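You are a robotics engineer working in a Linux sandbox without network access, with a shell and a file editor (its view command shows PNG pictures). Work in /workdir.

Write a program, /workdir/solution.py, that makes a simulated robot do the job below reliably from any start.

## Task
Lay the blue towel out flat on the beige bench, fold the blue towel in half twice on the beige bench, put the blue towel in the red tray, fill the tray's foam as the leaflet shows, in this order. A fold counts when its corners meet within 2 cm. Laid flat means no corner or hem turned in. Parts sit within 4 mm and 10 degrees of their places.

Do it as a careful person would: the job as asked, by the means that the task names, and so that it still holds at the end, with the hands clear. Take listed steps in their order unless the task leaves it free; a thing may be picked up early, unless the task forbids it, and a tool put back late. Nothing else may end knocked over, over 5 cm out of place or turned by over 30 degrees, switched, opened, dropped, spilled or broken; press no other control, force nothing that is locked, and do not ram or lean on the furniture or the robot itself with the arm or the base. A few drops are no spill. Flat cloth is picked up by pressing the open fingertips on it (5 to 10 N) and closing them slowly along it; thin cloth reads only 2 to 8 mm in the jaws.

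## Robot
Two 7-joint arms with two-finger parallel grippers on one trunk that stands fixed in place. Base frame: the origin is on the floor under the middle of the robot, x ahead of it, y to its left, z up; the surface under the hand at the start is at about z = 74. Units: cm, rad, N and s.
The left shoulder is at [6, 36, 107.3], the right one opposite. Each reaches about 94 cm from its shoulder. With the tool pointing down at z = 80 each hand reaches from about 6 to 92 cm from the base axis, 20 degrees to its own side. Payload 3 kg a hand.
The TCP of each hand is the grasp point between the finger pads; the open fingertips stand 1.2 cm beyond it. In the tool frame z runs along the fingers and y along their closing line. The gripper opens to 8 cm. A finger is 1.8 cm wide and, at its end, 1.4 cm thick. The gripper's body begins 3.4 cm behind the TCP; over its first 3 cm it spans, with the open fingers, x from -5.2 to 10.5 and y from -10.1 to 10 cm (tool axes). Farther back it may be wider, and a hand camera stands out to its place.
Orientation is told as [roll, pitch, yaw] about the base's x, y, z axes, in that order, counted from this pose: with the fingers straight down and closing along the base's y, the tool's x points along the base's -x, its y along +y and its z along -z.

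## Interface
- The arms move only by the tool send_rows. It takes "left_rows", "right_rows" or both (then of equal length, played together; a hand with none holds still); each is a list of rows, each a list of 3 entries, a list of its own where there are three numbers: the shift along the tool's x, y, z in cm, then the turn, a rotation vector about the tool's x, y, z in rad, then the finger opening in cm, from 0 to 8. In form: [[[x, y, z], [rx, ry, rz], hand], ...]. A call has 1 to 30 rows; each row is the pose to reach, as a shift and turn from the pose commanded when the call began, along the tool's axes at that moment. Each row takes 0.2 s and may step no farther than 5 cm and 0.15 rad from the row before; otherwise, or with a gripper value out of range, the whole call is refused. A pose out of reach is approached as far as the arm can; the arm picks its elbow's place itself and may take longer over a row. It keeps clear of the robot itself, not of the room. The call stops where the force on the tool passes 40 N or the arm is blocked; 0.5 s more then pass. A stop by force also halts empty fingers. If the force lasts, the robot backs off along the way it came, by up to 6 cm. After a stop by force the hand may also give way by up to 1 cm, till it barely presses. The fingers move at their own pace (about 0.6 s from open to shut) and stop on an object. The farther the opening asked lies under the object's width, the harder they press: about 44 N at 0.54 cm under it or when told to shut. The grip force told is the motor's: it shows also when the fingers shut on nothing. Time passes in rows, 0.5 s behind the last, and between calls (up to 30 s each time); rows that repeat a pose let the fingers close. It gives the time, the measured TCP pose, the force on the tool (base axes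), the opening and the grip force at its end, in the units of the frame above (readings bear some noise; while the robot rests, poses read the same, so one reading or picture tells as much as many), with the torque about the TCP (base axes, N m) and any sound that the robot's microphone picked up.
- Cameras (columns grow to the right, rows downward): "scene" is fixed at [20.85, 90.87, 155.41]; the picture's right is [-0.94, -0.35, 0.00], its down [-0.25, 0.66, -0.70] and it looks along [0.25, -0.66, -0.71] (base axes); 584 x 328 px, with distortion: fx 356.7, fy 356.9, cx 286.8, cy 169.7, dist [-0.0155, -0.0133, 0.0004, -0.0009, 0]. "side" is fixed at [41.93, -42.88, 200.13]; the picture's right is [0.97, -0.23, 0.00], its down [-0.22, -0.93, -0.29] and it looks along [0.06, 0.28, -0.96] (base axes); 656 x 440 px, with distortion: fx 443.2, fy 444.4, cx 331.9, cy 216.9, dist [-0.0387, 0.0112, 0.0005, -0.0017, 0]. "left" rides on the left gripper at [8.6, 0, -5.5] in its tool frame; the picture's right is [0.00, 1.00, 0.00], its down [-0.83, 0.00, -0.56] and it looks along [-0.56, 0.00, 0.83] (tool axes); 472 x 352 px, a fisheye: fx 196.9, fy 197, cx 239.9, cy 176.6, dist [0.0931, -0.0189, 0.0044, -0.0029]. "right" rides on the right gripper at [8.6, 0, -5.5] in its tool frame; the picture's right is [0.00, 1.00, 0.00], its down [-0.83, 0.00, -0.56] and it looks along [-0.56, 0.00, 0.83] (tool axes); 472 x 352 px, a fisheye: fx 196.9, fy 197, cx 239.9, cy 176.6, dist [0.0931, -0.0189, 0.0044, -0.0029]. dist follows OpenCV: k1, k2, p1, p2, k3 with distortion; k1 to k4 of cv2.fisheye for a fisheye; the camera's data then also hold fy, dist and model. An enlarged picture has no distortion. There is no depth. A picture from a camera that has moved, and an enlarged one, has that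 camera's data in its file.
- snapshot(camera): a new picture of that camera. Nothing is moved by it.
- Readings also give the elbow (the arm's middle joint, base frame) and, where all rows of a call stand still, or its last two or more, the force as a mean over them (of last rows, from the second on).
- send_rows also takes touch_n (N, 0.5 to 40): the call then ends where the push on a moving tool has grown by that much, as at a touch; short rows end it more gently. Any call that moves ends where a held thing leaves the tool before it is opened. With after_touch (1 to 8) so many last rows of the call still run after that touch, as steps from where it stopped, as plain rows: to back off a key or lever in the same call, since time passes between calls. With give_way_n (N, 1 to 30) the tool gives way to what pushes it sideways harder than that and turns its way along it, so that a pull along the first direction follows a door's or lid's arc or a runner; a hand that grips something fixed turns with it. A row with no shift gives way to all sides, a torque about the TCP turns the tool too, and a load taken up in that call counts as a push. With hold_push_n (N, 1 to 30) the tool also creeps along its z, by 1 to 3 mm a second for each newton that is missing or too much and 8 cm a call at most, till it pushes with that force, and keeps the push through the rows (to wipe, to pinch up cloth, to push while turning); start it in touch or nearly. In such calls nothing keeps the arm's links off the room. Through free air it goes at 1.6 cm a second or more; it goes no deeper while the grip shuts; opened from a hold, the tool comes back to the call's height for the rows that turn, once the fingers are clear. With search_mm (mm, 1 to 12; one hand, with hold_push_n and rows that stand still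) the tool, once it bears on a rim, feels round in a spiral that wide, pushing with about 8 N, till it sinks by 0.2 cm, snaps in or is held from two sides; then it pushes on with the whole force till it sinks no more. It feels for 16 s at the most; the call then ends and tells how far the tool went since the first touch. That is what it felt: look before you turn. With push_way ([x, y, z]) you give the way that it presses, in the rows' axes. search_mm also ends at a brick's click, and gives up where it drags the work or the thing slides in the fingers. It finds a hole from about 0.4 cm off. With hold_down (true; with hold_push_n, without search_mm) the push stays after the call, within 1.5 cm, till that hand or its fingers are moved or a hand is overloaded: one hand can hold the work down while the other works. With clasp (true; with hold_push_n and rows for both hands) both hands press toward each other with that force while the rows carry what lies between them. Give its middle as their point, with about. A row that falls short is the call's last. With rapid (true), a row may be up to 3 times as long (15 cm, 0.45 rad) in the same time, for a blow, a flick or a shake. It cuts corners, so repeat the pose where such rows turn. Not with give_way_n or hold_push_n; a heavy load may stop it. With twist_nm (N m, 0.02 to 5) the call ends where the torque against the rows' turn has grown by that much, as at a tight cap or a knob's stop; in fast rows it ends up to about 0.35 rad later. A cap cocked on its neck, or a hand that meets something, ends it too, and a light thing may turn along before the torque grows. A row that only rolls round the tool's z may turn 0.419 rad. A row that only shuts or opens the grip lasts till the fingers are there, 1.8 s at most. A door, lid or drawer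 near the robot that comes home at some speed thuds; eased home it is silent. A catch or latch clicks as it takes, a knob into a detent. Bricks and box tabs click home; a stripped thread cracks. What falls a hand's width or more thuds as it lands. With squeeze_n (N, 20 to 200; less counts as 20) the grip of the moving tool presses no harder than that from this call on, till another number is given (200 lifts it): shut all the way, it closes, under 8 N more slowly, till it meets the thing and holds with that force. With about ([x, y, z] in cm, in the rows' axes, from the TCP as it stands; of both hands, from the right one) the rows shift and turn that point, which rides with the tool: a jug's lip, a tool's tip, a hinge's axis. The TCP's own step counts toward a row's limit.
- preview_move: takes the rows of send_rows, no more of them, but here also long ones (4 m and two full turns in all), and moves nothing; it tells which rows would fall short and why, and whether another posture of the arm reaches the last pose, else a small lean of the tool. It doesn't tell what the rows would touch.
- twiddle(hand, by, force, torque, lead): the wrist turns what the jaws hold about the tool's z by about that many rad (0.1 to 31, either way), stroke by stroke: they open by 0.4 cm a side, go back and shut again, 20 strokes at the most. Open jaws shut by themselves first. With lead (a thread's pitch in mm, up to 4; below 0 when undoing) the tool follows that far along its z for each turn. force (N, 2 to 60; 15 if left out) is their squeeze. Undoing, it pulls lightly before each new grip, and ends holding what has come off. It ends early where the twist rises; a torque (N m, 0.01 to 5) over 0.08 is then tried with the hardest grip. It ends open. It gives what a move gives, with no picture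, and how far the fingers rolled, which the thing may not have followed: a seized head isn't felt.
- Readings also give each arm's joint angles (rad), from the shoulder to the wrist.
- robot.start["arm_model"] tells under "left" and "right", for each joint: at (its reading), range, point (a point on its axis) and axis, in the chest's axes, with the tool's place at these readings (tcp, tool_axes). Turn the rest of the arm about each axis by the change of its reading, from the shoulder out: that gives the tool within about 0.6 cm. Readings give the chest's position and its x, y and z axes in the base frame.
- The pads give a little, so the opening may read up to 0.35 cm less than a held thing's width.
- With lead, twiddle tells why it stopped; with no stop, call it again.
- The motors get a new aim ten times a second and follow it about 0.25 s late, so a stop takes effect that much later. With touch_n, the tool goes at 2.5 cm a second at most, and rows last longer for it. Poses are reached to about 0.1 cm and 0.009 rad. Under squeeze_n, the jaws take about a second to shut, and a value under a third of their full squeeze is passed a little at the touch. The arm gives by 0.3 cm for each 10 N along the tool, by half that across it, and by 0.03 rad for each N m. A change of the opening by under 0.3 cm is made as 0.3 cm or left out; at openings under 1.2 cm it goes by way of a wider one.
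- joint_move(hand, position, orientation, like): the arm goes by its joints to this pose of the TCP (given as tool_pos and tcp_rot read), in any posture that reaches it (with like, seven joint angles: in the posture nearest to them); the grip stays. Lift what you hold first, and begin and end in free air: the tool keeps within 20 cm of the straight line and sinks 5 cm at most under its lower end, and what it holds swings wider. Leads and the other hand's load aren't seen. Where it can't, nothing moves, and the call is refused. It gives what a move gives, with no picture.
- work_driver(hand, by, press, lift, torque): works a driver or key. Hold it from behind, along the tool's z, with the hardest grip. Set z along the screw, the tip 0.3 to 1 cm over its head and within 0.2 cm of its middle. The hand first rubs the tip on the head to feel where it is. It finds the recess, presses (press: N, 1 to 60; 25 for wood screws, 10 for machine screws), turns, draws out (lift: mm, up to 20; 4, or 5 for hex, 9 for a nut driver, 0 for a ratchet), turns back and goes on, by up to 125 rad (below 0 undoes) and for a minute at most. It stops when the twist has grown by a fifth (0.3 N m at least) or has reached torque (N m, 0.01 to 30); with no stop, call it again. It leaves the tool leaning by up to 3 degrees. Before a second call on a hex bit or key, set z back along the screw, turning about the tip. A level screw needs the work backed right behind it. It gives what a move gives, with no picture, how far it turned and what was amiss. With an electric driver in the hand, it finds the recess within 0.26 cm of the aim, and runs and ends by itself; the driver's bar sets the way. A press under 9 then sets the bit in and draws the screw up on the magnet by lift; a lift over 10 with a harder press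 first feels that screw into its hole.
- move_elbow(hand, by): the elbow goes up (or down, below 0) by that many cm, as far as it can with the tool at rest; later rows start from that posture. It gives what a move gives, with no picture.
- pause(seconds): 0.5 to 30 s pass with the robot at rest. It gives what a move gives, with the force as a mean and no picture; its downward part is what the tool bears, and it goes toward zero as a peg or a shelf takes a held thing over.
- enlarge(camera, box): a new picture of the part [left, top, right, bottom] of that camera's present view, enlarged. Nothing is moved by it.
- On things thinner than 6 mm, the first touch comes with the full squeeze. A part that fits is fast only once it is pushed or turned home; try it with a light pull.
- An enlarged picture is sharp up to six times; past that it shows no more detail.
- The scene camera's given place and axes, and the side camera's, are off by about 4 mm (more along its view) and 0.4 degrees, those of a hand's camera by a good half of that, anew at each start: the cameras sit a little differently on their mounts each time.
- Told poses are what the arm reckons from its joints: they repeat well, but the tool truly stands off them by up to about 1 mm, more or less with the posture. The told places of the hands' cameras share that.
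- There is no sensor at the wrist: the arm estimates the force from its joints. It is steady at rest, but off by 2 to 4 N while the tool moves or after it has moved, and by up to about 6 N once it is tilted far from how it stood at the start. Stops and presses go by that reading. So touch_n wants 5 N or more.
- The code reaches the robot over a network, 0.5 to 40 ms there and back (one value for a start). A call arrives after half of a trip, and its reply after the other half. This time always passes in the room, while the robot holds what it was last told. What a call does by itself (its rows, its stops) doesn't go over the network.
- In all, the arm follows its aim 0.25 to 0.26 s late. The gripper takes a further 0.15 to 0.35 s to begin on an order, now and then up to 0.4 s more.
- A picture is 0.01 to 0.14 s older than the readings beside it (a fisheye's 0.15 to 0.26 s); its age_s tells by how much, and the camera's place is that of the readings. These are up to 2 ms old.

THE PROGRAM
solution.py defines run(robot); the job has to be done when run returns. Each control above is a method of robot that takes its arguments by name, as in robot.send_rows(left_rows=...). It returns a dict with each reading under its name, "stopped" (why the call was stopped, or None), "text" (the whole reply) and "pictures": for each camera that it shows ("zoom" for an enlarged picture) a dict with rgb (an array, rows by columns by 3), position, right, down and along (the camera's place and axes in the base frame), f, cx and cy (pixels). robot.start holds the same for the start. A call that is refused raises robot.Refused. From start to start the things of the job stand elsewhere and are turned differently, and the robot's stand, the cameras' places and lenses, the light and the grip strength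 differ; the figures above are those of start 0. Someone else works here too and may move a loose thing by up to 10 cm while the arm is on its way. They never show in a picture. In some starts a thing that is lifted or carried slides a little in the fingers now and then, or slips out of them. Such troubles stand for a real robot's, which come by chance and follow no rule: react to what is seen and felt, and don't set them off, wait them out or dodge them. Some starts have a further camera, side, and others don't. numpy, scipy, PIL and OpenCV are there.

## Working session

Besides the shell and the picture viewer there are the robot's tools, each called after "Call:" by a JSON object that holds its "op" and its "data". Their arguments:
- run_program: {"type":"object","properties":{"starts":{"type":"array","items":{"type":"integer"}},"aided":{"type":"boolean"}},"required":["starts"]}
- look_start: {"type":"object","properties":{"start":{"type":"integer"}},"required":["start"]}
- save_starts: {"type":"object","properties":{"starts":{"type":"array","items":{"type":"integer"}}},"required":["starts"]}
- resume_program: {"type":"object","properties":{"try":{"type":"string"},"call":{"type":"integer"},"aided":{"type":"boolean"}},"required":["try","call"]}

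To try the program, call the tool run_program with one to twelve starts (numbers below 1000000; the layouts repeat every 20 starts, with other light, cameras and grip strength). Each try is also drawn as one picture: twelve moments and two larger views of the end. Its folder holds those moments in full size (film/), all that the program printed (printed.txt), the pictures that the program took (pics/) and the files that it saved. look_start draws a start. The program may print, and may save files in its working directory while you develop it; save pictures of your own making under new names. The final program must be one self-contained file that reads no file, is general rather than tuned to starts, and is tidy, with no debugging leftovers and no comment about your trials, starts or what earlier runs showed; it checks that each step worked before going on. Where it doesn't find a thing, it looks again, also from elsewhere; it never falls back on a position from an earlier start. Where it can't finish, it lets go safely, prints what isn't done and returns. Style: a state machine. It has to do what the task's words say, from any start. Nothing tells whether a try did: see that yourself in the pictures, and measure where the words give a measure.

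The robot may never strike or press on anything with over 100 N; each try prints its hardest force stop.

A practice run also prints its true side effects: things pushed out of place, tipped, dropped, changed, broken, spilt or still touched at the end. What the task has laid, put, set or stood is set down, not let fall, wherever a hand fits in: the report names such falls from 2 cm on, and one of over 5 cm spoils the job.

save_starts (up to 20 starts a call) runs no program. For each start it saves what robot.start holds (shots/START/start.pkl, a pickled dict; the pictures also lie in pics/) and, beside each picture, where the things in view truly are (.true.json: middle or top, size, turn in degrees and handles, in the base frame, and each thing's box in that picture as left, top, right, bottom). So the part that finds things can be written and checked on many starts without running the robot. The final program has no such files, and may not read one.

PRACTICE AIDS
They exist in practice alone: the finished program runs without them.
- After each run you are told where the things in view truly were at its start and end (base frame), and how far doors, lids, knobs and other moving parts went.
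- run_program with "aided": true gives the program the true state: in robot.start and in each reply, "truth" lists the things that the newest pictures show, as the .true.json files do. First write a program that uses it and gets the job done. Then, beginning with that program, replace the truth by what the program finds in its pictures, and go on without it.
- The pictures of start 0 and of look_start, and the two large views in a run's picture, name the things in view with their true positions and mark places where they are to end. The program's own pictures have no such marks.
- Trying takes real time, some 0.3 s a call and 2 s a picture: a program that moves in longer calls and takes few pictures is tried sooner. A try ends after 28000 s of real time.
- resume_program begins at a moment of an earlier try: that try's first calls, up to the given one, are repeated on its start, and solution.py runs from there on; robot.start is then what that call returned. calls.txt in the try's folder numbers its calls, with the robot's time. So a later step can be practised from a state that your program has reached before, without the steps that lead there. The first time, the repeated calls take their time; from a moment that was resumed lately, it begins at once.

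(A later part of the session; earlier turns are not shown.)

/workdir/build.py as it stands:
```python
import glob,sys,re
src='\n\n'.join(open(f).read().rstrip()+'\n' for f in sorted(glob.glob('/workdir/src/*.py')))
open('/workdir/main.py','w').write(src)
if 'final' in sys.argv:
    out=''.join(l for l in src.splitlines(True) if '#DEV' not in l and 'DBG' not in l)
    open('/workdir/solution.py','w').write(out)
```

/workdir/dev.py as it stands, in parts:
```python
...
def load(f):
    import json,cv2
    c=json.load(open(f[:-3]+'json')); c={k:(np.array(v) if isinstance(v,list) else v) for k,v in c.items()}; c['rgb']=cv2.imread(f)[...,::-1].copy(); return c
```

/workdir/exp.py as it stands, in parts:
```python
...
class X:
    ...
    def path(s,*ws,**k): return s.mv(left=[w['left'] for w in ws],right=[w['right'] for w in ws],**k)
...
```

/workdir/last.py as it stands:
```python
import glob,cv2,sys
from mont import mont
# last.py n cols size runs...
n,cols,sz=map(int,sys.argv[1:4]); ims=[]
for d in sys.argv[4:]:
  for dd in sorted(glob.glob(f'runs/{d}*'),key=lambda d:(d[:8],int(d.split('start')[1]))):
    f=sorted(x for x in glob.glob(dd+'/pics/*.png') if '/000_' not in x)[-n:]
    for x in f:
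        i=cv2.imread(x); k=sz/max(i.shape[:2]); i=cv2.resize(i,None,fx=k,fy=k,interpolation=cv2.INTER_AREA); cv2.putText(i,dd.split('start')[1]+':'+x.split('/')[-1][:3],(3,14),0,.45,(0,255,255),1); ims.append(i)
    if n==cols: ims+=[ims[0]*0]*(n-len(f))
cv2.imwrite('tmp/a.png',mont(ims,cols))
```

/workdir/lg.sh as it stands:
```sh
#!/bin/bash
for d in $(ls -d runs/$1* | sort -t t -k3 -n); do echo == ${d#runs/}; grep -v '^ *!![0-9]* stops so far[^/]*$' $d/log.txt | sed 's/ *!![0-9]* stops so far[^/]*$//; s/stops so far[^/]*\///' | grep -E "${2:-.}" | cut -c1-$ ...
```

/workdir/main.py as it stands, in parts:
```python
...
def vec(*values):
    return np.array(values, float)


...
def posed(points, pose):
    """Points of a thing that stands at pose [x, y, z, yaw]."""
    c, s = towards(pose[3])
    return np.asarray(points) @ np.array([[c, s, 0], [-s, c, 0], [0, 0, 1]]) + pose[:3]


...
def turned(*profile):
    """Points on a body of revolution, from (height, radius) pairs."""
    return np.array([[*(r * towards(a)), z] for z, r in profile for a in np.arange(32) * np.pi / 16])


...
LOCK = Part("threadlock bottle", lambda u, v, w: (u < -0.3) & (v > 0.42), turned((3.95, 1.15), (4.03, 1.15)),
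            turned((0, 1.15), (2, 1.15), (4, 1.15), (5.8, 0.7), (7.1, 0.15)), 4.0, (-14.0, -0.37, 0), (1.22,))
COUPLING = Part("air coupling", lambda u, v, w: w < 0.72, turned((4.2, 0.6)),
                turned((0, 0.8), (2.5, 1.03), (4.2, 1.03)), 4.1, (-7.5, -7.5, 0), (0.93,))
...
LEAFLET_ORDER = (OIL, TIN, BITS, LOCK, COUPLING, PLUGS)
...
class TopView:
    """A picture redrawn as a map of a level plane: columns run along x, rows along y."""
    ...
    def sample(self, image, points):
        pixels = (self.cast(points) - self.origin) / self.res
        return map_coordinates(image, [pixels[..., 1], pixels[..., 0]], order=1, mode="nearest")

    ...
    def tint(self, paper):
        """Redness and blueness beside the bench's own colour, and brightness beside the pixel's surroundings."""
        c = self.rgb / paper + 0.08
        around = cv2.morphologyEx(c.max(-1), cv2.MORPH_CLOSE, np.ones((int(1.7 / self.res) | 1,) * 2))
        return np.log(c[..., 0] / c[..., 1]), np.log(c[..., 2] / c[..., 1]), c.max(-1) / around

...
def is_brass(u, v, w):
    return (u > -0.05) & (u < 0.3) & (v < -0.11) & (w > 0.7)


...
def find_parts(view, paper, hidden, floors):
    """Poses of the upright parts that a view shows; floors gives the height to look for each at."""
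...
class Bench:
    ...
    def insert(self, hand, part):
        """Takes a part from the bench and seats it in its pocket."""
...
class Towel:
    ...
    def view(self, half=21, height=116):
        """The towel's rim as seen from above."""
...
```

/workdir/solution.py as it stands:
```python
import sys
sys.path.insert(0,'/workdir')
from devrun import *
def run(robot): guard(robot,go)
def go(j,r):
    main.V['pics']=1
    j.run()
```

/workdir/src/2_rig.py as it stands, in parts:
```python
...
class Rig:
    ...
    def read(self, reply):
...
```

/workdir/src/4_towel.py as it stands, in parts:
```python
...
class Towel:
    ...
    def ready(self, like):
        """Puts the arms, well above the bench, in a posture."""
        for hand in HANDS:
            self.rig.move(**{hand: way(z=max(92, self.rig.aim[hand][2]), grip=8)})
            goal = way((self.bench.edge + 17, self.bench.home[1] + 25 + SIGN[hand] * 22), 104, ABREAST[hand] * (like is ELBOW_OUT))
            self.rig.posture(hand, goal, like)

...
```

```bash
cd /workdir; ./lg.sh 060
```

```text
== 060_start164
>> survey @0 t0
>> clear @8 t8
take l bit 1.6 [68.7 24.4 77.2 -1.7  0.  -0. ] 1.6 set 0.03 5.36
take l gre 0.5 [65.  15.5 78.   1.7 -0.3 -0. ] 0.3 set 0.58 4.71
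>> make_room @42 t79
Traceback (most recent call last):
  File "/workdir/devrun.py", line 20, in guard
    try: go(Job(r),r)
         ~~^^^^^^^^^^
  File "solution.py", line 7, in go
    j.run()
    ~~~~~^^
  File "/workdir/main.py", line 1322, in run
    state = getattr(self, state)()
  File "/workdir/main.py", line 1379, in make_room
    self.towel.ready(ELBOW_OUT)
    ~~~~~~~~~~~~~~~~^^^^^^^^^^^
  File "/workdir/main.py", line 975, in ready
    self.rig.posture(hand, goal, like)
    ~~~~~~~~~~~~~~~~^^^^^^^^^^^^^^^^^^
  File "/workdir/main.py", line 428, in posture
    angles = Rotation.from_matrix(frame(goal[3], goal[4:6]) @ DOWN).as_euler("xyz")
                                  ~~~~~^^^^^^^^^^^^^^^^^^^^
  File "/workdir/main.py", line 87, in frame
    turn = Rotation.from_rotvec([lean[0], lean[1], 0]) * Rotation.from_rotvec([0, 0, yaw])
           ~~~~~~~~~~~~~~~~~~~~~~~~~~~~~~~~~~~~~~~~~~~~^~~~~~~~~~~~~~~~~~~~~~~~~~~~~~~~~~~
  File "scipy/spatial/transform/_rotation.pyx", line 2692, in scipy.spatial.transform._rotation.Rotation.__mul__
  File "scipy/spatial/transform/_rotation.pyx", line 870, in scipy.spatial.transform._rotation.Rotation.__init__
ValueError: Found zero norm quaternions in `quat`.
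[end] #54 t96/224 (27.8 23.8 0.1) (33.8 15.9 1.3) (29.1 11.3 1.9) (17.9 32.9 0.1) 0.3 top 5.5 
END tray [ 0.1 -6.8] 0.0 oil 75.13/-0.50/0 gre 83.49/-0.50/0 bit 80.92/-0.50/-90 thr 82.39/-0.50/0 air 80.58/-0.50/0 ear 58.69/-0.50/-17
== 060_start165
>> survey @0 t0
>> clear @8 t8
take l oil 1.5 [50.9 12.  79.1 -2.1  0.3 -0.2] 0.3 set 0.04 3.09
take l thr 1.7 [56.2 15.7 77.8 -0.4  0.   0. ] -0.3 set -0.08 2.23
take l air 1.8 [34.3 12.  77.2 -0.6  0.2  0.2] -0.3 set -0.02 2.03
>> make_room @49 t77
Traceback (most recent call last):
  File "/workdir/devrun.py", line 20, in guard
    try: go(Job(r),r)
         ~~^^^^^^^^^^
  File "solution.py", line 7, in go
    j.run()
    ~~~~~^^
  File "/workdir/main.py", line 1322, in run
    state = getattr(self, state)()
  File "/workdir/main.py", line 1379, in make_room
    self.towel.ready(ELBOW_OUT)
    ~~~~~~~~~~~~~~~~^^^^^^^^^^^
  File "/workdir/main.py", line 975, in ready
    self.rig.posture(hand, goal, like)
    ~~~~~~~~~~~~~~~~^^^^^^^^^^^^^^^^^^
  File "/workdir/main.py", line 428, in posture
    angles = Rotation.from_matrix(frame(goal[3], goal[4:6]) @ DOWN).as_euler("xyz")
                                  ~~~~~^^^^^^^^^^^^^^^^^^^^
  File "/workdir/main.py", line 87, in frame
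    turn = Rotation.from_rotvec([lean[0], lean[1], 0]) * Rotation.from_rotvec([0, 0, yaw])
           ~~~~~~~~~~~~~~~~~~~~~~~~~~~~~~~~~~~~~~~~~~~~^~~~~~~~~~~~~~~~~~~~~~~~~~~~~~~~~~~
  File "scipy/spatial/transform/_rotation.pyx", line 2692, in scipy.spatial.transform._rotation.Rotation.__mul__
  File "scipy/spatial/transform/_rotation.pyx", line 870, in scipy.spatial.transform._rotation.Rotation.__init__
ValueError: Found zero norm quaternions in `quat`.
[end] #61 t94/207 (28.2 21.8 0.1) (32.4 12.8 0.6) (24.9 8.0 0.1) (18.2 31.5 0.1) 0.32 top 6.2 
END tray [ 0.  -6.8] 0.0 oil 101.03/-0.50/0 gre 75.67/-0.50/0 bit 81.02/-0.50/-38 thr 65.77/-0.50/0 air 71.07/-0.50/0 ear 64.40/-0.50/40
== 060_start171
>> survey @0 t0
>> clear @8 t9
take l thr 3.0 [33.4  8.7 77.8 -0.8  0.   0. ] -0.3 set -0.03 2.21
>> make_room @24 t32
Traceback (most recent call last):
  File "/workdir/devrun.py", line 20, in guard
    try: go(Job(r),r)
         ~~^^^^^^^^^^
  File "solution.py", line 7, in go
    j.run()
    ~~~~~^^
  File "/workdir/main.py", line 1322, in run
    state = getattr(self, state)()
  File "/workdir/main.py", line 1379, in make_room
    self.towel.ready(ELBOW_OUT)
    ~~~~~~~~~~~~~~~~^^^^^^^^^^^
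  File "/workdir/main.py", line 975, in ready
    self.rig.posture(hand, goal, like)
    ~~~~~~~~~~~~~~~~^^^^^^^^^^^^^^^^^^
  File "/workdir/main.py", line 428, in posture
    angles = Rotation.from_matrix(frame(goal[3], goal[4:6]) @ DOWN).as_euler("xyz")
                                  ~~~~~^^^^^^^^^^^^^^^^^^^^
  File "/workdir/main.py", line 87, in frame
    turn = Rotation.from_rotvec([lean[0], lean[1], 0]) * Rotation.from_rotvec([0, 0, yaw])
           ~~~~~~~~~~~~~~~~~~~~~~~~~~~~~~~~~~~~~~~~~~~~^~~~~~~~~~~~~~~~~~~~~~~~~~~~~~~~~~~
  File "scipy/spatial/transform/_rotation.pyx", line 2692, in scipy.spatial.transform._rotation.Rotation.__mul__
  File "scipy/spatial/transform/_rotation.pyx", line 870, in scipy.spatial.transform._rotation.Rotation.__init__
ValueError: Found zero norm quaternions in `quat`.
[end] #36 t50/110 (27.1 18.3 0.1) (31.0 12.1 1.5) (21.8 6.7 0.1) (15.8 29.5 0.1) 0.31 top 5.7 
END tray [ 0.  -6.6] 0.0 oil 75.00/-0.50/0 gre 69.15/-0.50/0 bit 82.76/-0.50/29 thr 66.44/-0.50/0 air 74.30/-0.50/0 ear 65.91/-0.50/-23
== 060_start173
>> survey @0 t0
>> clear @8 t9
>> make_room @15 t15
Traceback (most recent call last):
  File "/workdir/devrun.py", line 20, in guard
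    try: go(Job(r),r)
         ~~^^^^^^^^^^
  File "solution.py", line 7, in go
    j.run()
    ~~~~~^^
  File "/workdir/main.py", line 1322, in run
    state = getattr(self, state)()
  File "/workdir/main.py", line 1379, in make_room
    self.towel.ready(ELBOW_OUT)
    ~~~~~~~~~~~~~~~~^^^^^^^^^^^
  File "/workdir/main.py", line 975, in ready
    self.rig.posture(hand, goal, like)
    ~~~~~~~~~~~~~~~~^^^^^^^^^^^^^^^^^^
  File "/workdir/main.py", line 428, in posture
    angles = Rotation.from_matrix(frame(goal[3], goal[4:6]) @ DOWN).as_euler("xyz")
                                  ~~~~~^^^^^^^^^^^^^^^^^^^^
  File "/workdir/main.py", line 87, in frame
    turn = Rotation.from_rotvec([lean[0], lean[1], 0]) * Rotation.from_rotvec([0, 0, yaw])
           ~~~~~~~~~~~~~~~~~~~~~~~~~~~~~~~~~~~~~~~~~~~~^~~~~~~~~~~~~~~~~~~~~~~~~~~~~~~~~~~
  File "scipy/spatial/transform/_rotation.pyx", line 2692, in scipy.spatial.transform._rotation.Rotation.__mul__
  File "scipy/spatial/transform/_rotation.pyx", line 870, in scipy.spatial.transform._rotation.Rotation.__init__
ValueError: Found zero norm quaternions in `quat`.
[end] #27 t32/67 (29.2 17.4 0.1) (35.0 11.9 1.6) (29.6 4.5 1.1) (16.8 24.1 0.1) 0.31 top 5.8 
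END tray [ 0.  -6.9] 0.0 oil 85.51/-0.50/0 gre 61.76/-0.50/0 bit 79.87/-0.50/24 thr 70.60/-0.50/0 air 92.60/-0.50/0 ear 72.62/-0.50/24
== 060_start178
>> survey @0 t0
>> clear @8 t7
take l oil 0.4 [32.  32.6 78.3 -0.4  0.3  0.6] 0.8 set 0.00 3.1
take l thr 1.8 [41.3 29.7 77.6  0.4 -0.1  0.3] 0.0 set -0.01 2.2
take l ear 1.9 [47.3 24.6 77.  -0.8  0.   0. ] -1.6 set 0.02 2.56
>> make_room @50 t80
Traceback (most recent call last):
  File "/workdir/devrun.py", line 20, in guard
    try: go(Job(r),r)
         ~~^^^^^^^^^^
  File "solution.py", line 7, in go
    j.run()
    ~~~~~^^
  File "/workdir/main.py", line 1322, in run
    state = getattr(self, state)()
  File "/workdir/main.py", line 1379, in make_room
    self.towel.ready(ELBOW_OUT)
    ~~~~~~~~~~~~~~~~^^^^^^^^^^^
  File "/workdir/main.py", line 975, in ready
    self.rig.posture(hand, goal, like)
    ~~~~~~~~~~~~~~~~^^^^^^^^^^^^^^^^^^
  File "/workdir/main.py", line 428, in posture
    angles = Rotation.from_matrix(frame(goal[3], goal[4:6]) @ DOWN).as_euler("xyz")
                                  ~~~~~^^^^^^^^^^^^^^^^^^^^
  File "/workdir/main.py", line 87, in frame
    turn = Rotation.from_rotvec([lean[0], lean[1], 0]) * Rotation.from_rotvec([0, 0, yaw])
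           ~~~~~~~~~~~~~~~~~~~~~~~~~~~~~~~~~~~~~~~~~~~~^~~~~~~~~~~~~~~~~~~~~~~~~~~~~~~~~~~
  File "scipy/spatial/transform/_rotation.pyx", line 2692, in scipy.spatial.transform._rotation.Rotation.__mul__
  File "scipy/spatial/transform/_rotation.pyx", line 870, in scipy.spatial.transform._rotation.Rotation.__init__
ValueError: Found zero norm quaternions in `quat`.
[end] #62 t97/218 (32.0 21.2 0.1) (39.6 18.0 0.1) (39.0 9.3 1.0) (18.5 20.3 0.1) 0.31 top 5.6 
END tray [ 0.1 -7. ] 0.0 oil 96.50/-0.50/0 gre 59.64/-0.50/0 bit 75.78/-0.50/-65 thr 66.57/-0.50/0 air 91.21/-0.50/0 ear 66.39/-0.50/-1
== 060_start179
>> survey @0 t0
>> clear @8 t8
Setback in 'clear': the threadlock bottle is not where it was
>> clear @25 t21
Traceback (most recent call last):
  File "/workdir/devrun.py", line 20, in guard
    try: go(Job(r),r)
         ~~^^^^^^^^^^
  File "solution.py", line 7, in go
    j.run()
    ~~~~~^^
  File "/workdir/main.py", line 1322, in run
    state = getattr(self, state)()
  File "/workdir/main.py", line 1359, in clear
    self.towel.ready(ELBOW_UP)
    ~~~~~~~~~~~~~~~~^^^^^^^^^^
  File "/workdir/main.py", line 975, in ready
    self.rig.posture(hand, goal, like)
    ~~~~~~~~~~~~~~~~^^^^^^^^^^^^^^^^^^
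  File "/workdir/main.py", line 428, in posture
    angles = Rotation.from_matrix(frame(goal[3], goal[4:6]) @ DOWN).as_euler("xyz")
                                  ~~~~~^^^^^^^^^^^^^^^^^^^^
  File "/workdir/main.py", line 87, in frame
    turn = Rotation.from_rotvec([lean[0], lean[1], 0]) * Rotation.from_rotvec([0, 0, yaw])
           ~~~~~~~~~~~~~~~~~~~~~~~~~~~~~~~~~~~~~~~~~~~~^~~~~~~~~~~~~~~~~~~~~~~~~~~~~~~~~~~
  File "scipy/spatial/transform/_rotation.pyx", line 2692, in scipy.spatial.transform._rotation.Rotation.__mul__
  File "scipy/spatial/transform/_rotation.pyx", line 870, in scipy.spatial.transform._rotation.Rotation.__init__
ValueError: Found zero norm quaternions in `quat`.
[end] #26 t22/54 (32.5 26.8 0.1) (37.0 21.3 2.2) (30.7 12.9 0.1) (17.0 34.0 0.2) 0.3 top 5.8 
END tray [0. 0.] 0.0 oil 87.69/-0.50/0 gre 69.61/-0.50/0 bit 60.05/-0.50/9 thr 54.96/-0.50/0 air 56.05/-0.50/0 ear 60.59/-0.50/-19
```

```bash
cd /workdir; sed -i 's/104, ABREAST\[hand\] \* (like is ELBOW_OUT))/104, ABREAST[hand] * (like is ELBOW_OUT), (0, 0))/' src/4_towel.py; python build.py; cut -c1-220 runs/060_start179/calls.log | tail -18; python last.py 8 4 400 060_start179
```

```text
9 send_rows  t9.8 |r6 [52.48,-37.06,103.96] [0.0,-0.0,0.0] w7.99 F[-1.6,-2.4,0.3] q[0.1,-0.2,-0.1,2.4,-0.0,1.0,-0.0]
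10 send_rows  t11.0 |l3 [61.02,32.37,108.2] [0.0,0.3,-0.0] w7.99 F[0.2,1.8,0.2] q[0.0,0.2,0.0,1.8,0.0,1.5,0.1]
11 enlarge camera=left box=[112,40,255,164]
12 enlarge camera=left box=[224,40,367,163]
13 enlarge camera=left box=[116,137,255,241]
14 enlarge camera=left box=[225,138,363,241]
15 send_rows  t13.9 |l9 [67.24,3.31,108.2] [-0.0,0.24,-0.0] w7.99 F[0.1,1.4,0.9] q[0.4,0.7,0.2,1.0,0.0,1.7,0.5]
16 enlarge camera=left box=[105,18,251,146]
17 enlarge camera=left box=[218,19,367,145]
18 enlarge camera=left box=[110,117,251,224]
19 enlarge camera=left box=[220,117,363,224]
20 send_rows  t17.5 |l11 [66.23,-1.09,86.97] [0.0,0.0,-0.56] w7.99 F[-0.7,-1.1,0.7] q[0.4,0.7,0.2,1.5,-0.2,0.9,0.1]
21 enlarge camera=left box=[119,20,345,236]
22 send_rows  t18.7 |l3 [66.24,-1.08,87.0] [0.0,0.0,-0.56] w7.99 F[-0.6,-1.3,0.6] q[0.4,0.7,0.2,1.5,-0.2,0.9,0.1]
23 send_rows  t19.5 |l1 [66.23,-1.08,87.97] [0.0,0.0,-0.56] w7.99 F[-1.6,2.0,1.7] q[0.4,0.7,0.2,1.5,-0.2,0.9,0.1]
24 send_rows  t20.6 |r3 [52.47,-37.02,103.99] [0.0,-0.0,0.0] w7.99 F[-1.3,-2.3,0.4] q[0.1,-0.2,-0.1,2.4,-0.0,1.0,-0.0]
25 send_rows  t21.3 |r1 [52.47,-37.02,103.99] [0.0,-0.0,0.0] w7.99 F[-1.1,-2.3,0.4] q[0.1,-0.2,-0.1,2.4,-0.0,1.0,-0.0]
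26 send_rows  t22.1 |l1 [66.18,-1.03,91.94] [0.0,0.0,-0.56] w7.99 F[0.6,-0.3,0.9] q[0.4,0.7,0.2,1.5,-0.2,1.0,0.1]
```

View /workdir/tmp/a.png

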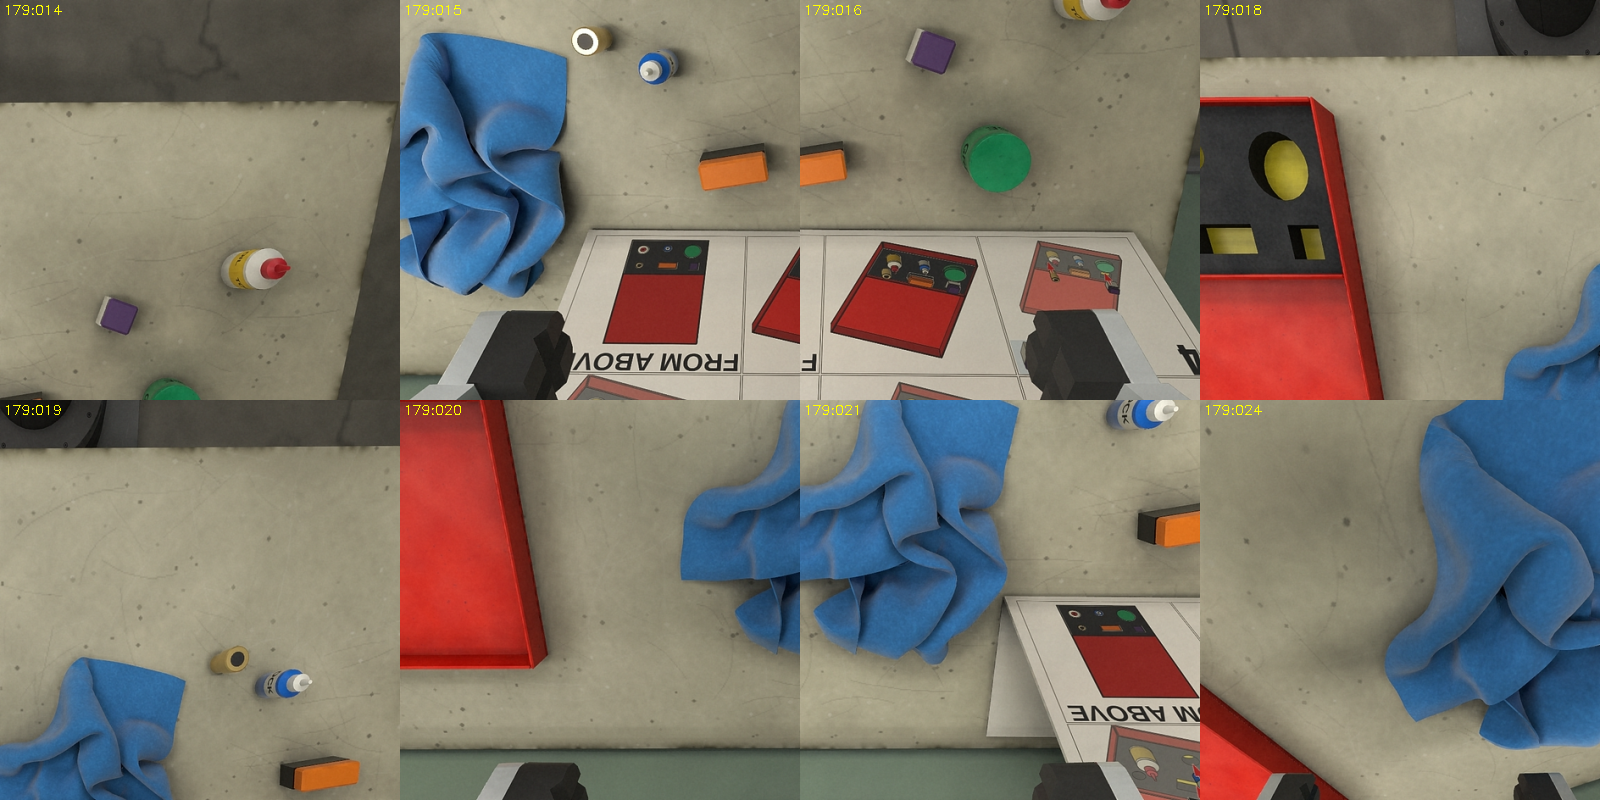

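```bash
cd /workdir; cat > tmp/t_f179.py <<'E'
import sys,pickle,glob; sys.path.insert(0,'/workdir')
import main
from main import *
from dev import load
S=pickle.load(open('runs/060_start179/state8.pkl','rb')); paper=S['bench']['paper']['left']; print(paper)
T=pickle.load(open('data/truth.pkl','rb'))[19]
for f,c in (('015',(71,20)),('019',(55,14)),('020',(71,-9)),('021',(71,14))):
    cam=load(glob.glob(f'runs/060_start179/pics/{f}_*.png')[0]); v=TopView(cam,c,(20,20),77,.07); tint=v.tint(paper)
    F=find_parts(v,paper,np.zeros_like(v.seen),{p:74 for p in LEAFLET_ORDER})
    print(f,{p.name[:3]:q[:2] for p,q in F.items()})
    for p,pts in((COUPLING,turned((4.2,.85))),(LOCK,turned((5.4,.45)))):
        for pose in [vec(*T[p.name]['centre'][:2],74,0)]+([F[p]] if p in F else []):
            print('  ',p.name,pose[:2],[np.round(np.percentile(v.sample(k,posed(pts,pose)),[10,50,90]),2) for k in (*tint,(v.rgb/paper).min(-1))])
E
python tmp/t_f179.py
```

```text
[167.47 161.09 137.76]
015 {'bit': array([67.05, 30.14]), 'thr': array([58.7 , 24.41])}
   air coupling [56.4 19.5] [array([-0.04,  0.  ,  0.07]), array([-0.15,  0.04,  0.1 ]), array([0.57, 0.96, 1.  ]), array([0.7 , 0.97, 1.49])]
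   threadlock bottle [58.4 24.5] [array([-0.33, -0.03, -0.02]), array([0.03, 0.08, 0.43]), array([0.71, 0.93, 1.  ]), array([0.53, 0.9 , 1.29])]
   threadlock bottle [58.7  24.41] [array([-0.03, -0.02, -0.02]), array([0.06, 0.07, 0.08]), array([0.87, 0.97, 1.  ]), array([1.01, 1.22, 1.32])]
019 {'bit': array([67.04, 30.24]), 'thr': array([58.7 , 24.52]), 'air': array([56.71, 19.51])}
   air coupling [56.4 19.5] [array([0.  , 0.08, 0.1 ]), array([-0.29, -0.19, -0.03]), array([0.63, 0.95, 0.99]), array([0.42, 0.63, 0.87])]
   air coupling [56.71 19.51] [array([0.1, 0.1, 0.1]), array([-0.3 , -0.29, -0.27]), array([0.98, 1.  , 1.  ]), array([0.61, 0.62, 0.65])]
   threadlock bottle [58.4 24.5] [array([-0.25, -0.03, -0.02]), array([0.07, 0.08, 0.37]), array([0.79, 0.97, 1.  ]), array([0.61, 1.02, 1.27])]
   threadlock bottle [58.7  24.52] [array([-0.03, -0.02, -0.02]), array([0.06, 0.08, 0.09]), array([0.81, 0.98, 1.  ]), array([0.98, 1.17, 1.31])]
020 {'thr': array([66.12, -0.94])}
   air coupling [56.4 19.5] [array([0., 0., 0.]), array([0., 0., 0.]), array([1., 1., 1.]), array([0., 0., 0.])]
   threadlock bottle [58.4 24.5] [array([0., 0., 0.]), array([0., 0., 0.]), array([1., 1., 1.]), array([0., 0., 0.])]
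   threadlock bottle [66.12 -0.94] [array([-0.47, -0.37, -0.3 ]), array([0.37, 0.41, 0.44]), array([0.82, 0.9 , 1.  ]), array([0.31, 0.36, 0.4 ])]
021 {'thr': array([58.83, 24.37])}
   air coupling [56.4 19.5] [array([0., 0., 0.]), array([0., 0., 0.]), array([1., 1., 1.]), array([0., 0., 0.])]
   threadlock bottle [58.4 24.5] [array([-0.03, -0.02,  0.  ]), array([0.  , 0.08, 0.09]), array([0.78, 0.99, 1.  ]), array([0.  , 1.18, 1.43])]
   threadlock bottle [58.83 24.37] [array([-0.03, -0.03, -0.02]), array([0.07, 0.08, 0.09]), array([0.77, 0.91, 1.  ]), array([0.95, 1.15, 1.46])]
```

```bash
cd /workdir; cat > sub.py <<'E'
def sub(f,a,b):
    f='/workdir/src/'+{0:'0_base',1:'1_see',2:'2_rig',3:'3_parts',4:'4_towel',5:'5_job'}[f]+'.py'
    s=open(f).read(); assert s.count(a)==1,(f,a,s.count(a)); open(f,'w').write(s.replace(a,b))
E
python - <<'E'
from sub import sub
sub(1,'''    return (u > -0.05) & (u < 0.3) & (v < -0.11) & (w > 0.7)
''','''    """Brass, or the glare on it."""
    return (u > -0.08) & (u < 0.3) & ((v < -0.11) | (np.abs(v - 0.1) < 0.055)) & (w > 0.7)


def is_white(u, v, w):
    return np.hypot(u, v - 0.07) < 0.17


# a ring that tells a part from a speck on the bench or a shadow on the towel
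PROOFS = {COUPLING: (turned((4.2, 0.85)), is_brass), LOCK: (turned((5.4, 0.45)), is_white)}
''')
sub(1,'''        if part is COUPLING:
            fits = [fit for fit in fits if is_brass(*(view.sample(c, posed(turned((4.2, 0.85)), fit[0])) for c in tint)).mean() > 0.6]
''','''        if part in PROOFS:
            ring, colour = PROOFS[part]
            fits = [fit for fit in fits if colour(*(view.sample(c, posed(ring, fit[0])) for c in tint)).mean() > 0.6]
''')
E
python build.py; python tmp/t_f179.py | grep '^0'
```

```text
015 {'bit': array([67.05, 30.14]), 'thr': array([58.7 , 24.41]), 'air': array([56.72, 19.48])}
019 {'bit': array([67.04, 30.24]), 'thr': array([58.7 , 24.52]), 'air': array([56.71, 19.51])}
020 {}
021 {'thr': array([58.83, 24.37]), 'air': array([83.1, 26.6])}
```

Call:
{"op": "run_program", "data": {"starts": [173,178,164,171,179,165], "aided": true}}

```text
start 173: the program ran to its end; ended at 463 s after 256 calls; force stops 0; side effects: none; picture: runs/061_start173/film.png
truly, at the start (base frame, cm): blue towel middle [61.5, -11.6, 75.9], its own corners [[65.2, -10.1, 74.1], [70.9, -15.6, 75.6], [65.6, -23.0, 75.1], [52.7, -3.4, 74.1]], 31% lying open; beige bench top [59.7, -7.0, 74.0], turned -90.0 degrees; red tray top [63.0, -39.0, 74.4], turned -90.0 degrees; grease tin middle [50.2, 22.5, 75.8], turned 7.0 degrees; oil bottle middle [42.0, 32.1, 78.3], turned -12.0 degrees; threadlock bottle middle [61.6, 21.7, 77.5], turned 20.0 degrees; bit case middle [49.5, 34.5, 76.1], turned -66.0 degrees; earplug case middle [62.0, 33.6, 76.0], turned 24.0 degrees; air coupling middle [41.5, 38.9, 76.1], turned 105.0 degrees; red tray middle [56.5, -39.0, 75.5], turned -90.0 degrees; leaflet middle [75.8, 31.4, 88.3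], turned -94.0 degrees
truly, at the end (base frame, cm): blue towel middle [62.9, -38.5, 74.9], its own corners [[69.3, -47.6, 75.0], [70.7, -45.1, 74.5], [70.9, -46.2, 74.6], [71.0, -45.8, 75.6]], 27% lying open; beige bench top [59.7, -7.0, 74.0], turned -90.0 degrees; red tray top [63.0, -38.5, 74.4], turned -91.0 degrees; grease tin middle [43.6, -31.4, 76.2], turned -14.0 degrees; oil bottle middle [42.8, -45.9, 78.7], turned 124.0 degrees; threadlock bottle middle [42.4, -38.7, 77.9], turned -30.0 degrees; bit case middle [49.0, -37.8, 76.5], turned -91.0 degrees; earplug case middle [49.4, -30.4, 76.4], turned 0.0 degrees; air coupling middle [48.9, -45.8, 76.5], turned 15.0 degrees; leaflet middle [75.8, 31.4, 88.3], turned -94.0 degrees; red tray middle [56.5, -38.4, 75.5], turned -91.0 degrees

start 178: the program ran to its end; ended at 591 s after 367 calls; force stops 19, the hardest at 40 N; side effects: none; picture: runs/061_start178/film.png
truly, at the start (base frame, cm): blue towel middle [56.2, 10.2, 75.9], its own corners [[58.0, 13.7, 74.1], [65.6, 10.5, 74.1], [64.9, 1.8, 75.0], [44.5, 12.8, 74.1]], 31% lying open; beige bench top [49.7, 13.0, 74.0], turned -90.0 degrees; red tray top [53.0, -19.0, 74.4], turned -90.0 degrees; grease tin middle [40.0, 40.3, 75.8], turned -160.0 degrees; oil bottle middle [32.1, 32.5, 78.3], turned -145.0 degrees; threadlock bottle middle [41.5, 29.6, 77.5], turned -128.0 degrees; bit case middle [37.6, 50.3, 76.1], turned 25.0 degrees; earplug case middle [47.3, 24.6, 76.0], turned 139.0 degrees; air coupling middle [55.1, 56.3, 76.1], turned -89.0 degrees; leaflet middle [66.9, 47.7, 88.3], turned -91.0 degrees; red tray middle [46.5, -19.0, 75.5], turned -90.0 degrees
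truly, at the end (base frame, cm): blue towel middle [52.0, -9.0, 75.0], its own corners [[60.3, -17.2, 74.5], [57.7, -16.4, 76.8], [60.0, -15.6, 76.0], [59.1, -16.9, 76.5]], 26% lying open; beige bench top [49.7, 13.0, 74.0], turned -90.0 degrees; red tray top [52.9, -9.5, 74.4], turned -90.0 degrees; grease tin middle [40.0, 40.3, 75.8], turned -160.0 degrees; oil bottle middle [32.3, 63.0, 78.3], turned -172.0 degrees; threadlock bottle middle [50.3, 37.8, 77.5], turned -148.0 degrees; bit case middle [37.6, 50.3, 76.1], turned 25.0 degrees; earplug case middle [49.1, 48.0, 76.0], turned 1.0 degrees; air coupling middle [55.1, 56.3, 76.1], turned -89.0 degrees; red tray middle [46.4, -9.5, 75.5], turned -90.0 degrees

start 164: the program ran to its end; ended at 546 s after 305 calls; force stops 0; side effects: none; picture: runs/061_start164/film.png
truly, at the start (base frame, cm): blue towel middle [71.4, 5.6, 76.0], its own corners [[73.8, 6.3, 74.1], [79.7, -1.6, 75.3], [75.1, -6.2, 75.9], [62.4, 13.8, 77.1]], 29% lying open; beige bench top [69.8, 3.0, 74.0], turned -90.0 degrees; red tray top [73.0, -29.0, 74.4], turned -90.0 degrees; grease tin middle [65.1, 15.6, 75.8], turned -90.0 degrees; oil bottle middle [50.9, 31.8, 78.3], turned -137.0 degrees; threadlock bottle middle [57.0, 46.1, 77.5], turned 121.0 degrees; bit case middle [68.8, 24.3, 76.1], turned -10.0 degrees; earplug case middle [69.6, 30.0, 76.0], turned -17.0 degrees; air coupling middle [62.7, 37.2, 76.1], turned 115.0 degrees; red tray middle [66.5, -29.0, 75.5], turned -90.0 degrees; leaflet middle [86.0, 40.6, 88.3], turned -89.0 degrees
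truly, at the end (base frame, cm): blue towel middle [72.9, -29.0, 74.8], its own corners [[79.1, -38.3, 75.2], [79.8, -36.3, 74.5], [80.5, -36.7, 74.7], [81.6, -36.5, 75.1]], 27% lying open; beige bench top [69.8, 3.0, 74.0], turned -90.0 degrees; red tray top [73.4, -28.5, 74.4], turned -90.0 degrees; grease tin middle [53.8, -21.4, 76.2], turned -38.0 degrees; oil bottle middle [53.3, -35.9, 78.7], turned -84.0 degrees; threadlock bottle middle [52.9, -28.8, 77.9], turned 63.0 degrees; bit case middle [59.4, -27.8, 76.5], turned 90.0 degrees; earplug case middle [59.7, -20.4, 76.4], turned 0.0 degrees; air coupling middle [59.5, -35.9, 76.5], turned -21.0 degrees; leaflet middle [86.0, 40.6, 88.3], turned -89.0 degrees; red tray middle [66.9, -28.4, 75.5], turned -90.0 degrees

start 171: the program ran to its end; ended at 470 s after 265 calls; force stops 2, the hardest at 40 N; side effects: none; picture: runs/061_start171/film.png
truly, at the start (base frame, cm): blue towel middle [54.0, -8.9, 76.1], its own corners [[58.1, -9.2, 74.1], [62.0, -15.4, 75.5], [52.7, -20.8, 74.1], [46.8, 2.0, 74.1]], 31% lying open; beige bench top [54.7, -7.0, 74.0], turned -90.0 degrees; red tray top [58.0, -39.0, 74.4], turned -90.0 degrees; grease tin middle [57.8, 27.8, 75.8], turned -38.0 degrees; oil bottle middle [34.1, 21.8, 78.3], turned 126.0 degrees; threadlock bottle middle [33.4, 8.6, 77.5], turned -24.0 degrees; bit case middle [34.1, 37.1, 76.1], turned -61.0 degrees; earplug case middle [43.2, 28.3, 76.0], turned -23.0 degrees; air coupling middle [44.8, 21.2, 76.1], turned 3.0 degrees; red tray middle [51.5, -39.0, 75.5], turned -90.0 degrees; leaflet middle [71.4, 31.5, 88.3], turned -90.0 degrees
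truly, at the end (base frame, cm): blue towel middle [58.4, -38.4, 75.2], its own corners [[64.9, -45.9, 76.6], [63.9, -46.0, 74.7], [65.2, -47.1, 74.5], [66.6, -45.0, 77.3]], 26% lying open; beige bench top [54.7, -7.0, 74.0], turned -90.0 degrees; red tray top [58.4, -38.4, 74.4], turned -90.0 degrees; grease tin middle [38.9, -31.2, 76.2], turned -100.0 degrees; oil bottle middle [38.4, -45.8, 78.7], turned -89.0 degrees; threadlock bottle middle [37.9, -38.6, 77.9], turned -31.0 degrees; bit case middle [44.3, -37.7, 76.5], turned -90.0 degrees; earplug case middle [44.7, -30.3, 76.4], turned 0.0 degrees; air coupling middle [44.4, -45.8, 76.5], turned 2.0 degrees; leaflet middle [71.4, 31.5, 88.3], turned -90.0 degrees; red tray middle [51.9, -38.4, 75.5], turned -90.0 degrees

start 179: the program ran to its end; ended at 924 s after 499 calls; force stops 7, the hardest at 40 N; side effects: none; picture: runs/061_start179/film.png
truly, at the start (base frame, cm): blue towel middle [68.7, 7.5, 76.0], its own corners [[73.6, 9.3, 74.1], [78.0, 3.8, 76.2], [71.7, -4.6, 74.1], [58.0, 16.5, 74.2]], 30% lying open; beige bench top [64.8, 3.0, 74.0], turned -90.0 degrees; red tray top [68.0, -29.0, 74.4], turned -90.0 degrees; grease tin middle [66.3, 45.3, 75.8], turned -50.0 degrees; oil bottle middle [53.7, 51.0, 78.3], turned -173.0 degrees; threadlock bottle middle [58.4, 24.5, 77.5], turned 61.0 degrees; bit case middle [66.8, 30.2, 76.1], turned -81.0 degrees; earplug case middle [57.6, 39.5, 76.0], turned 71.0 degrees; air coupling middle [56.4, 19.5, 76.1], turned -114.0 degrees; red tray middle [61.5, -29.0, 75.5], turned -90.0 degrees; leaflet middle [80.8, 37.7, 88.3], turned -91.0 degrees
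truly, at the end (base frame, cm): blue towel middle [68.2, -27.2, 75.7], its own corners [[74.1, -26.1, 74.5], [73.9, -34.8, 76.2], [74.3, -35.8, 75.6], [77.0, -27.2, 75.7]], 25% lying open; beige bench top [64.8, 3.0, 74.0], turned -90.0 degrees; red tray top [67.8, -29.1, 74.4], turned -90.0 degrees; grease tin middle [66.3, 45.3, 75.8], turned -50.0 degrees; oil bottle middle [53.7, 51.0, 78.3], turned -173.0 degrees; threadlock bottle middle [54.2, 29.8, 77.5], turned 29.0 degrees; bit case middle [66.8, 30.2, 76.1], turned -81.0 degrees; earplug case middle [57.6, 39.5, 76.0], turned 71.0 degrees; air coupling middle [44.2, 27.8, 76.1], turned 163.0 degrees; leaflet middle [80.8, 37.7, 88.3], turned -91.0 degrees; red tray middle [61.3, -29.1, 75.5], turned -90.0 degrees

start 165: the program ran to its end; ended at 520 s after 288 calls; force stops 0; side effects: none; picture: runs/061_start165/film.png
truly, at the start (base frame, cm): blue towel middle [55.8, -2.3, 76.1], its own corners [[59.2, -0.7, 74.1], [63.4, -9.7, 74.6], [55.9, -14.5, 74.1], [49.2, 9.0, 74.1]], 32% lying open; beige bench top [54.7, -2.0, 74.0], turned -90.0 degrees; red tray top [58.0, -34.0, 74.4], turned -90.0 degrees; grease tin middle [56.5, 39.7, 75.8], turned -161.0 degrees; oil bottle middle [50.9, 11.7, 78.3], turned 170.0 degrees; threadlock bottle middle [56.5, 15.8, 77.5], turned -7.0 degrees; bit case middle [41.1, 40.7, 76.1], turned 52.0 degrees; earplug case middle [44.5, 31.6, 76.0], turned -50.0 degrees; air coupling middle [34.5, 11.9, 76.1], turned -16.0 degrees; leaflet middle [70.4, 35.9, 88.3], turned -93.0 degrees; red tray middle [51.5, -34.0, 75.5], turned -90.0 degrees
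truly, at the end (base frame, cm): blue towel middle [58.0, -33.7, 74.9], its own corners [[63.0, -42.8, 75.0], [64.4, -38.8, 74.5], [65.7, -42.1, 75.0], [66.1, -40.5, 76.2]], 26% lying open; beige bench top [54.7, -2.0, 74.0], turned -90.0 degrees; red tray top [58.6, -33.7, 74.4], turned -91.0 degrees; grease tin middle [39.2, -26.4, 76.2], turned 152.0 degrees; oil bottle middle [38.6, -40.8, 78.7], turned -37.0 degrees; threadlock bottle middle [38.1, -33.7, 77.9], turned -48.0 degrees; bit case middle [44.5, -33.0, 76.5], turned -90.0 degrees; earplug case middle [44.9, -25.4, 76.4], turned -1.0 degrees; air coupling middle [44.5, -40.9, 76.5], turned -26.0 degrees; leaflet middle [70.4, 35.9, 88.3], turned -93.0 degrees; red tray middle [52.1, -33.6, 75.5], turned -91.0 degrees
```

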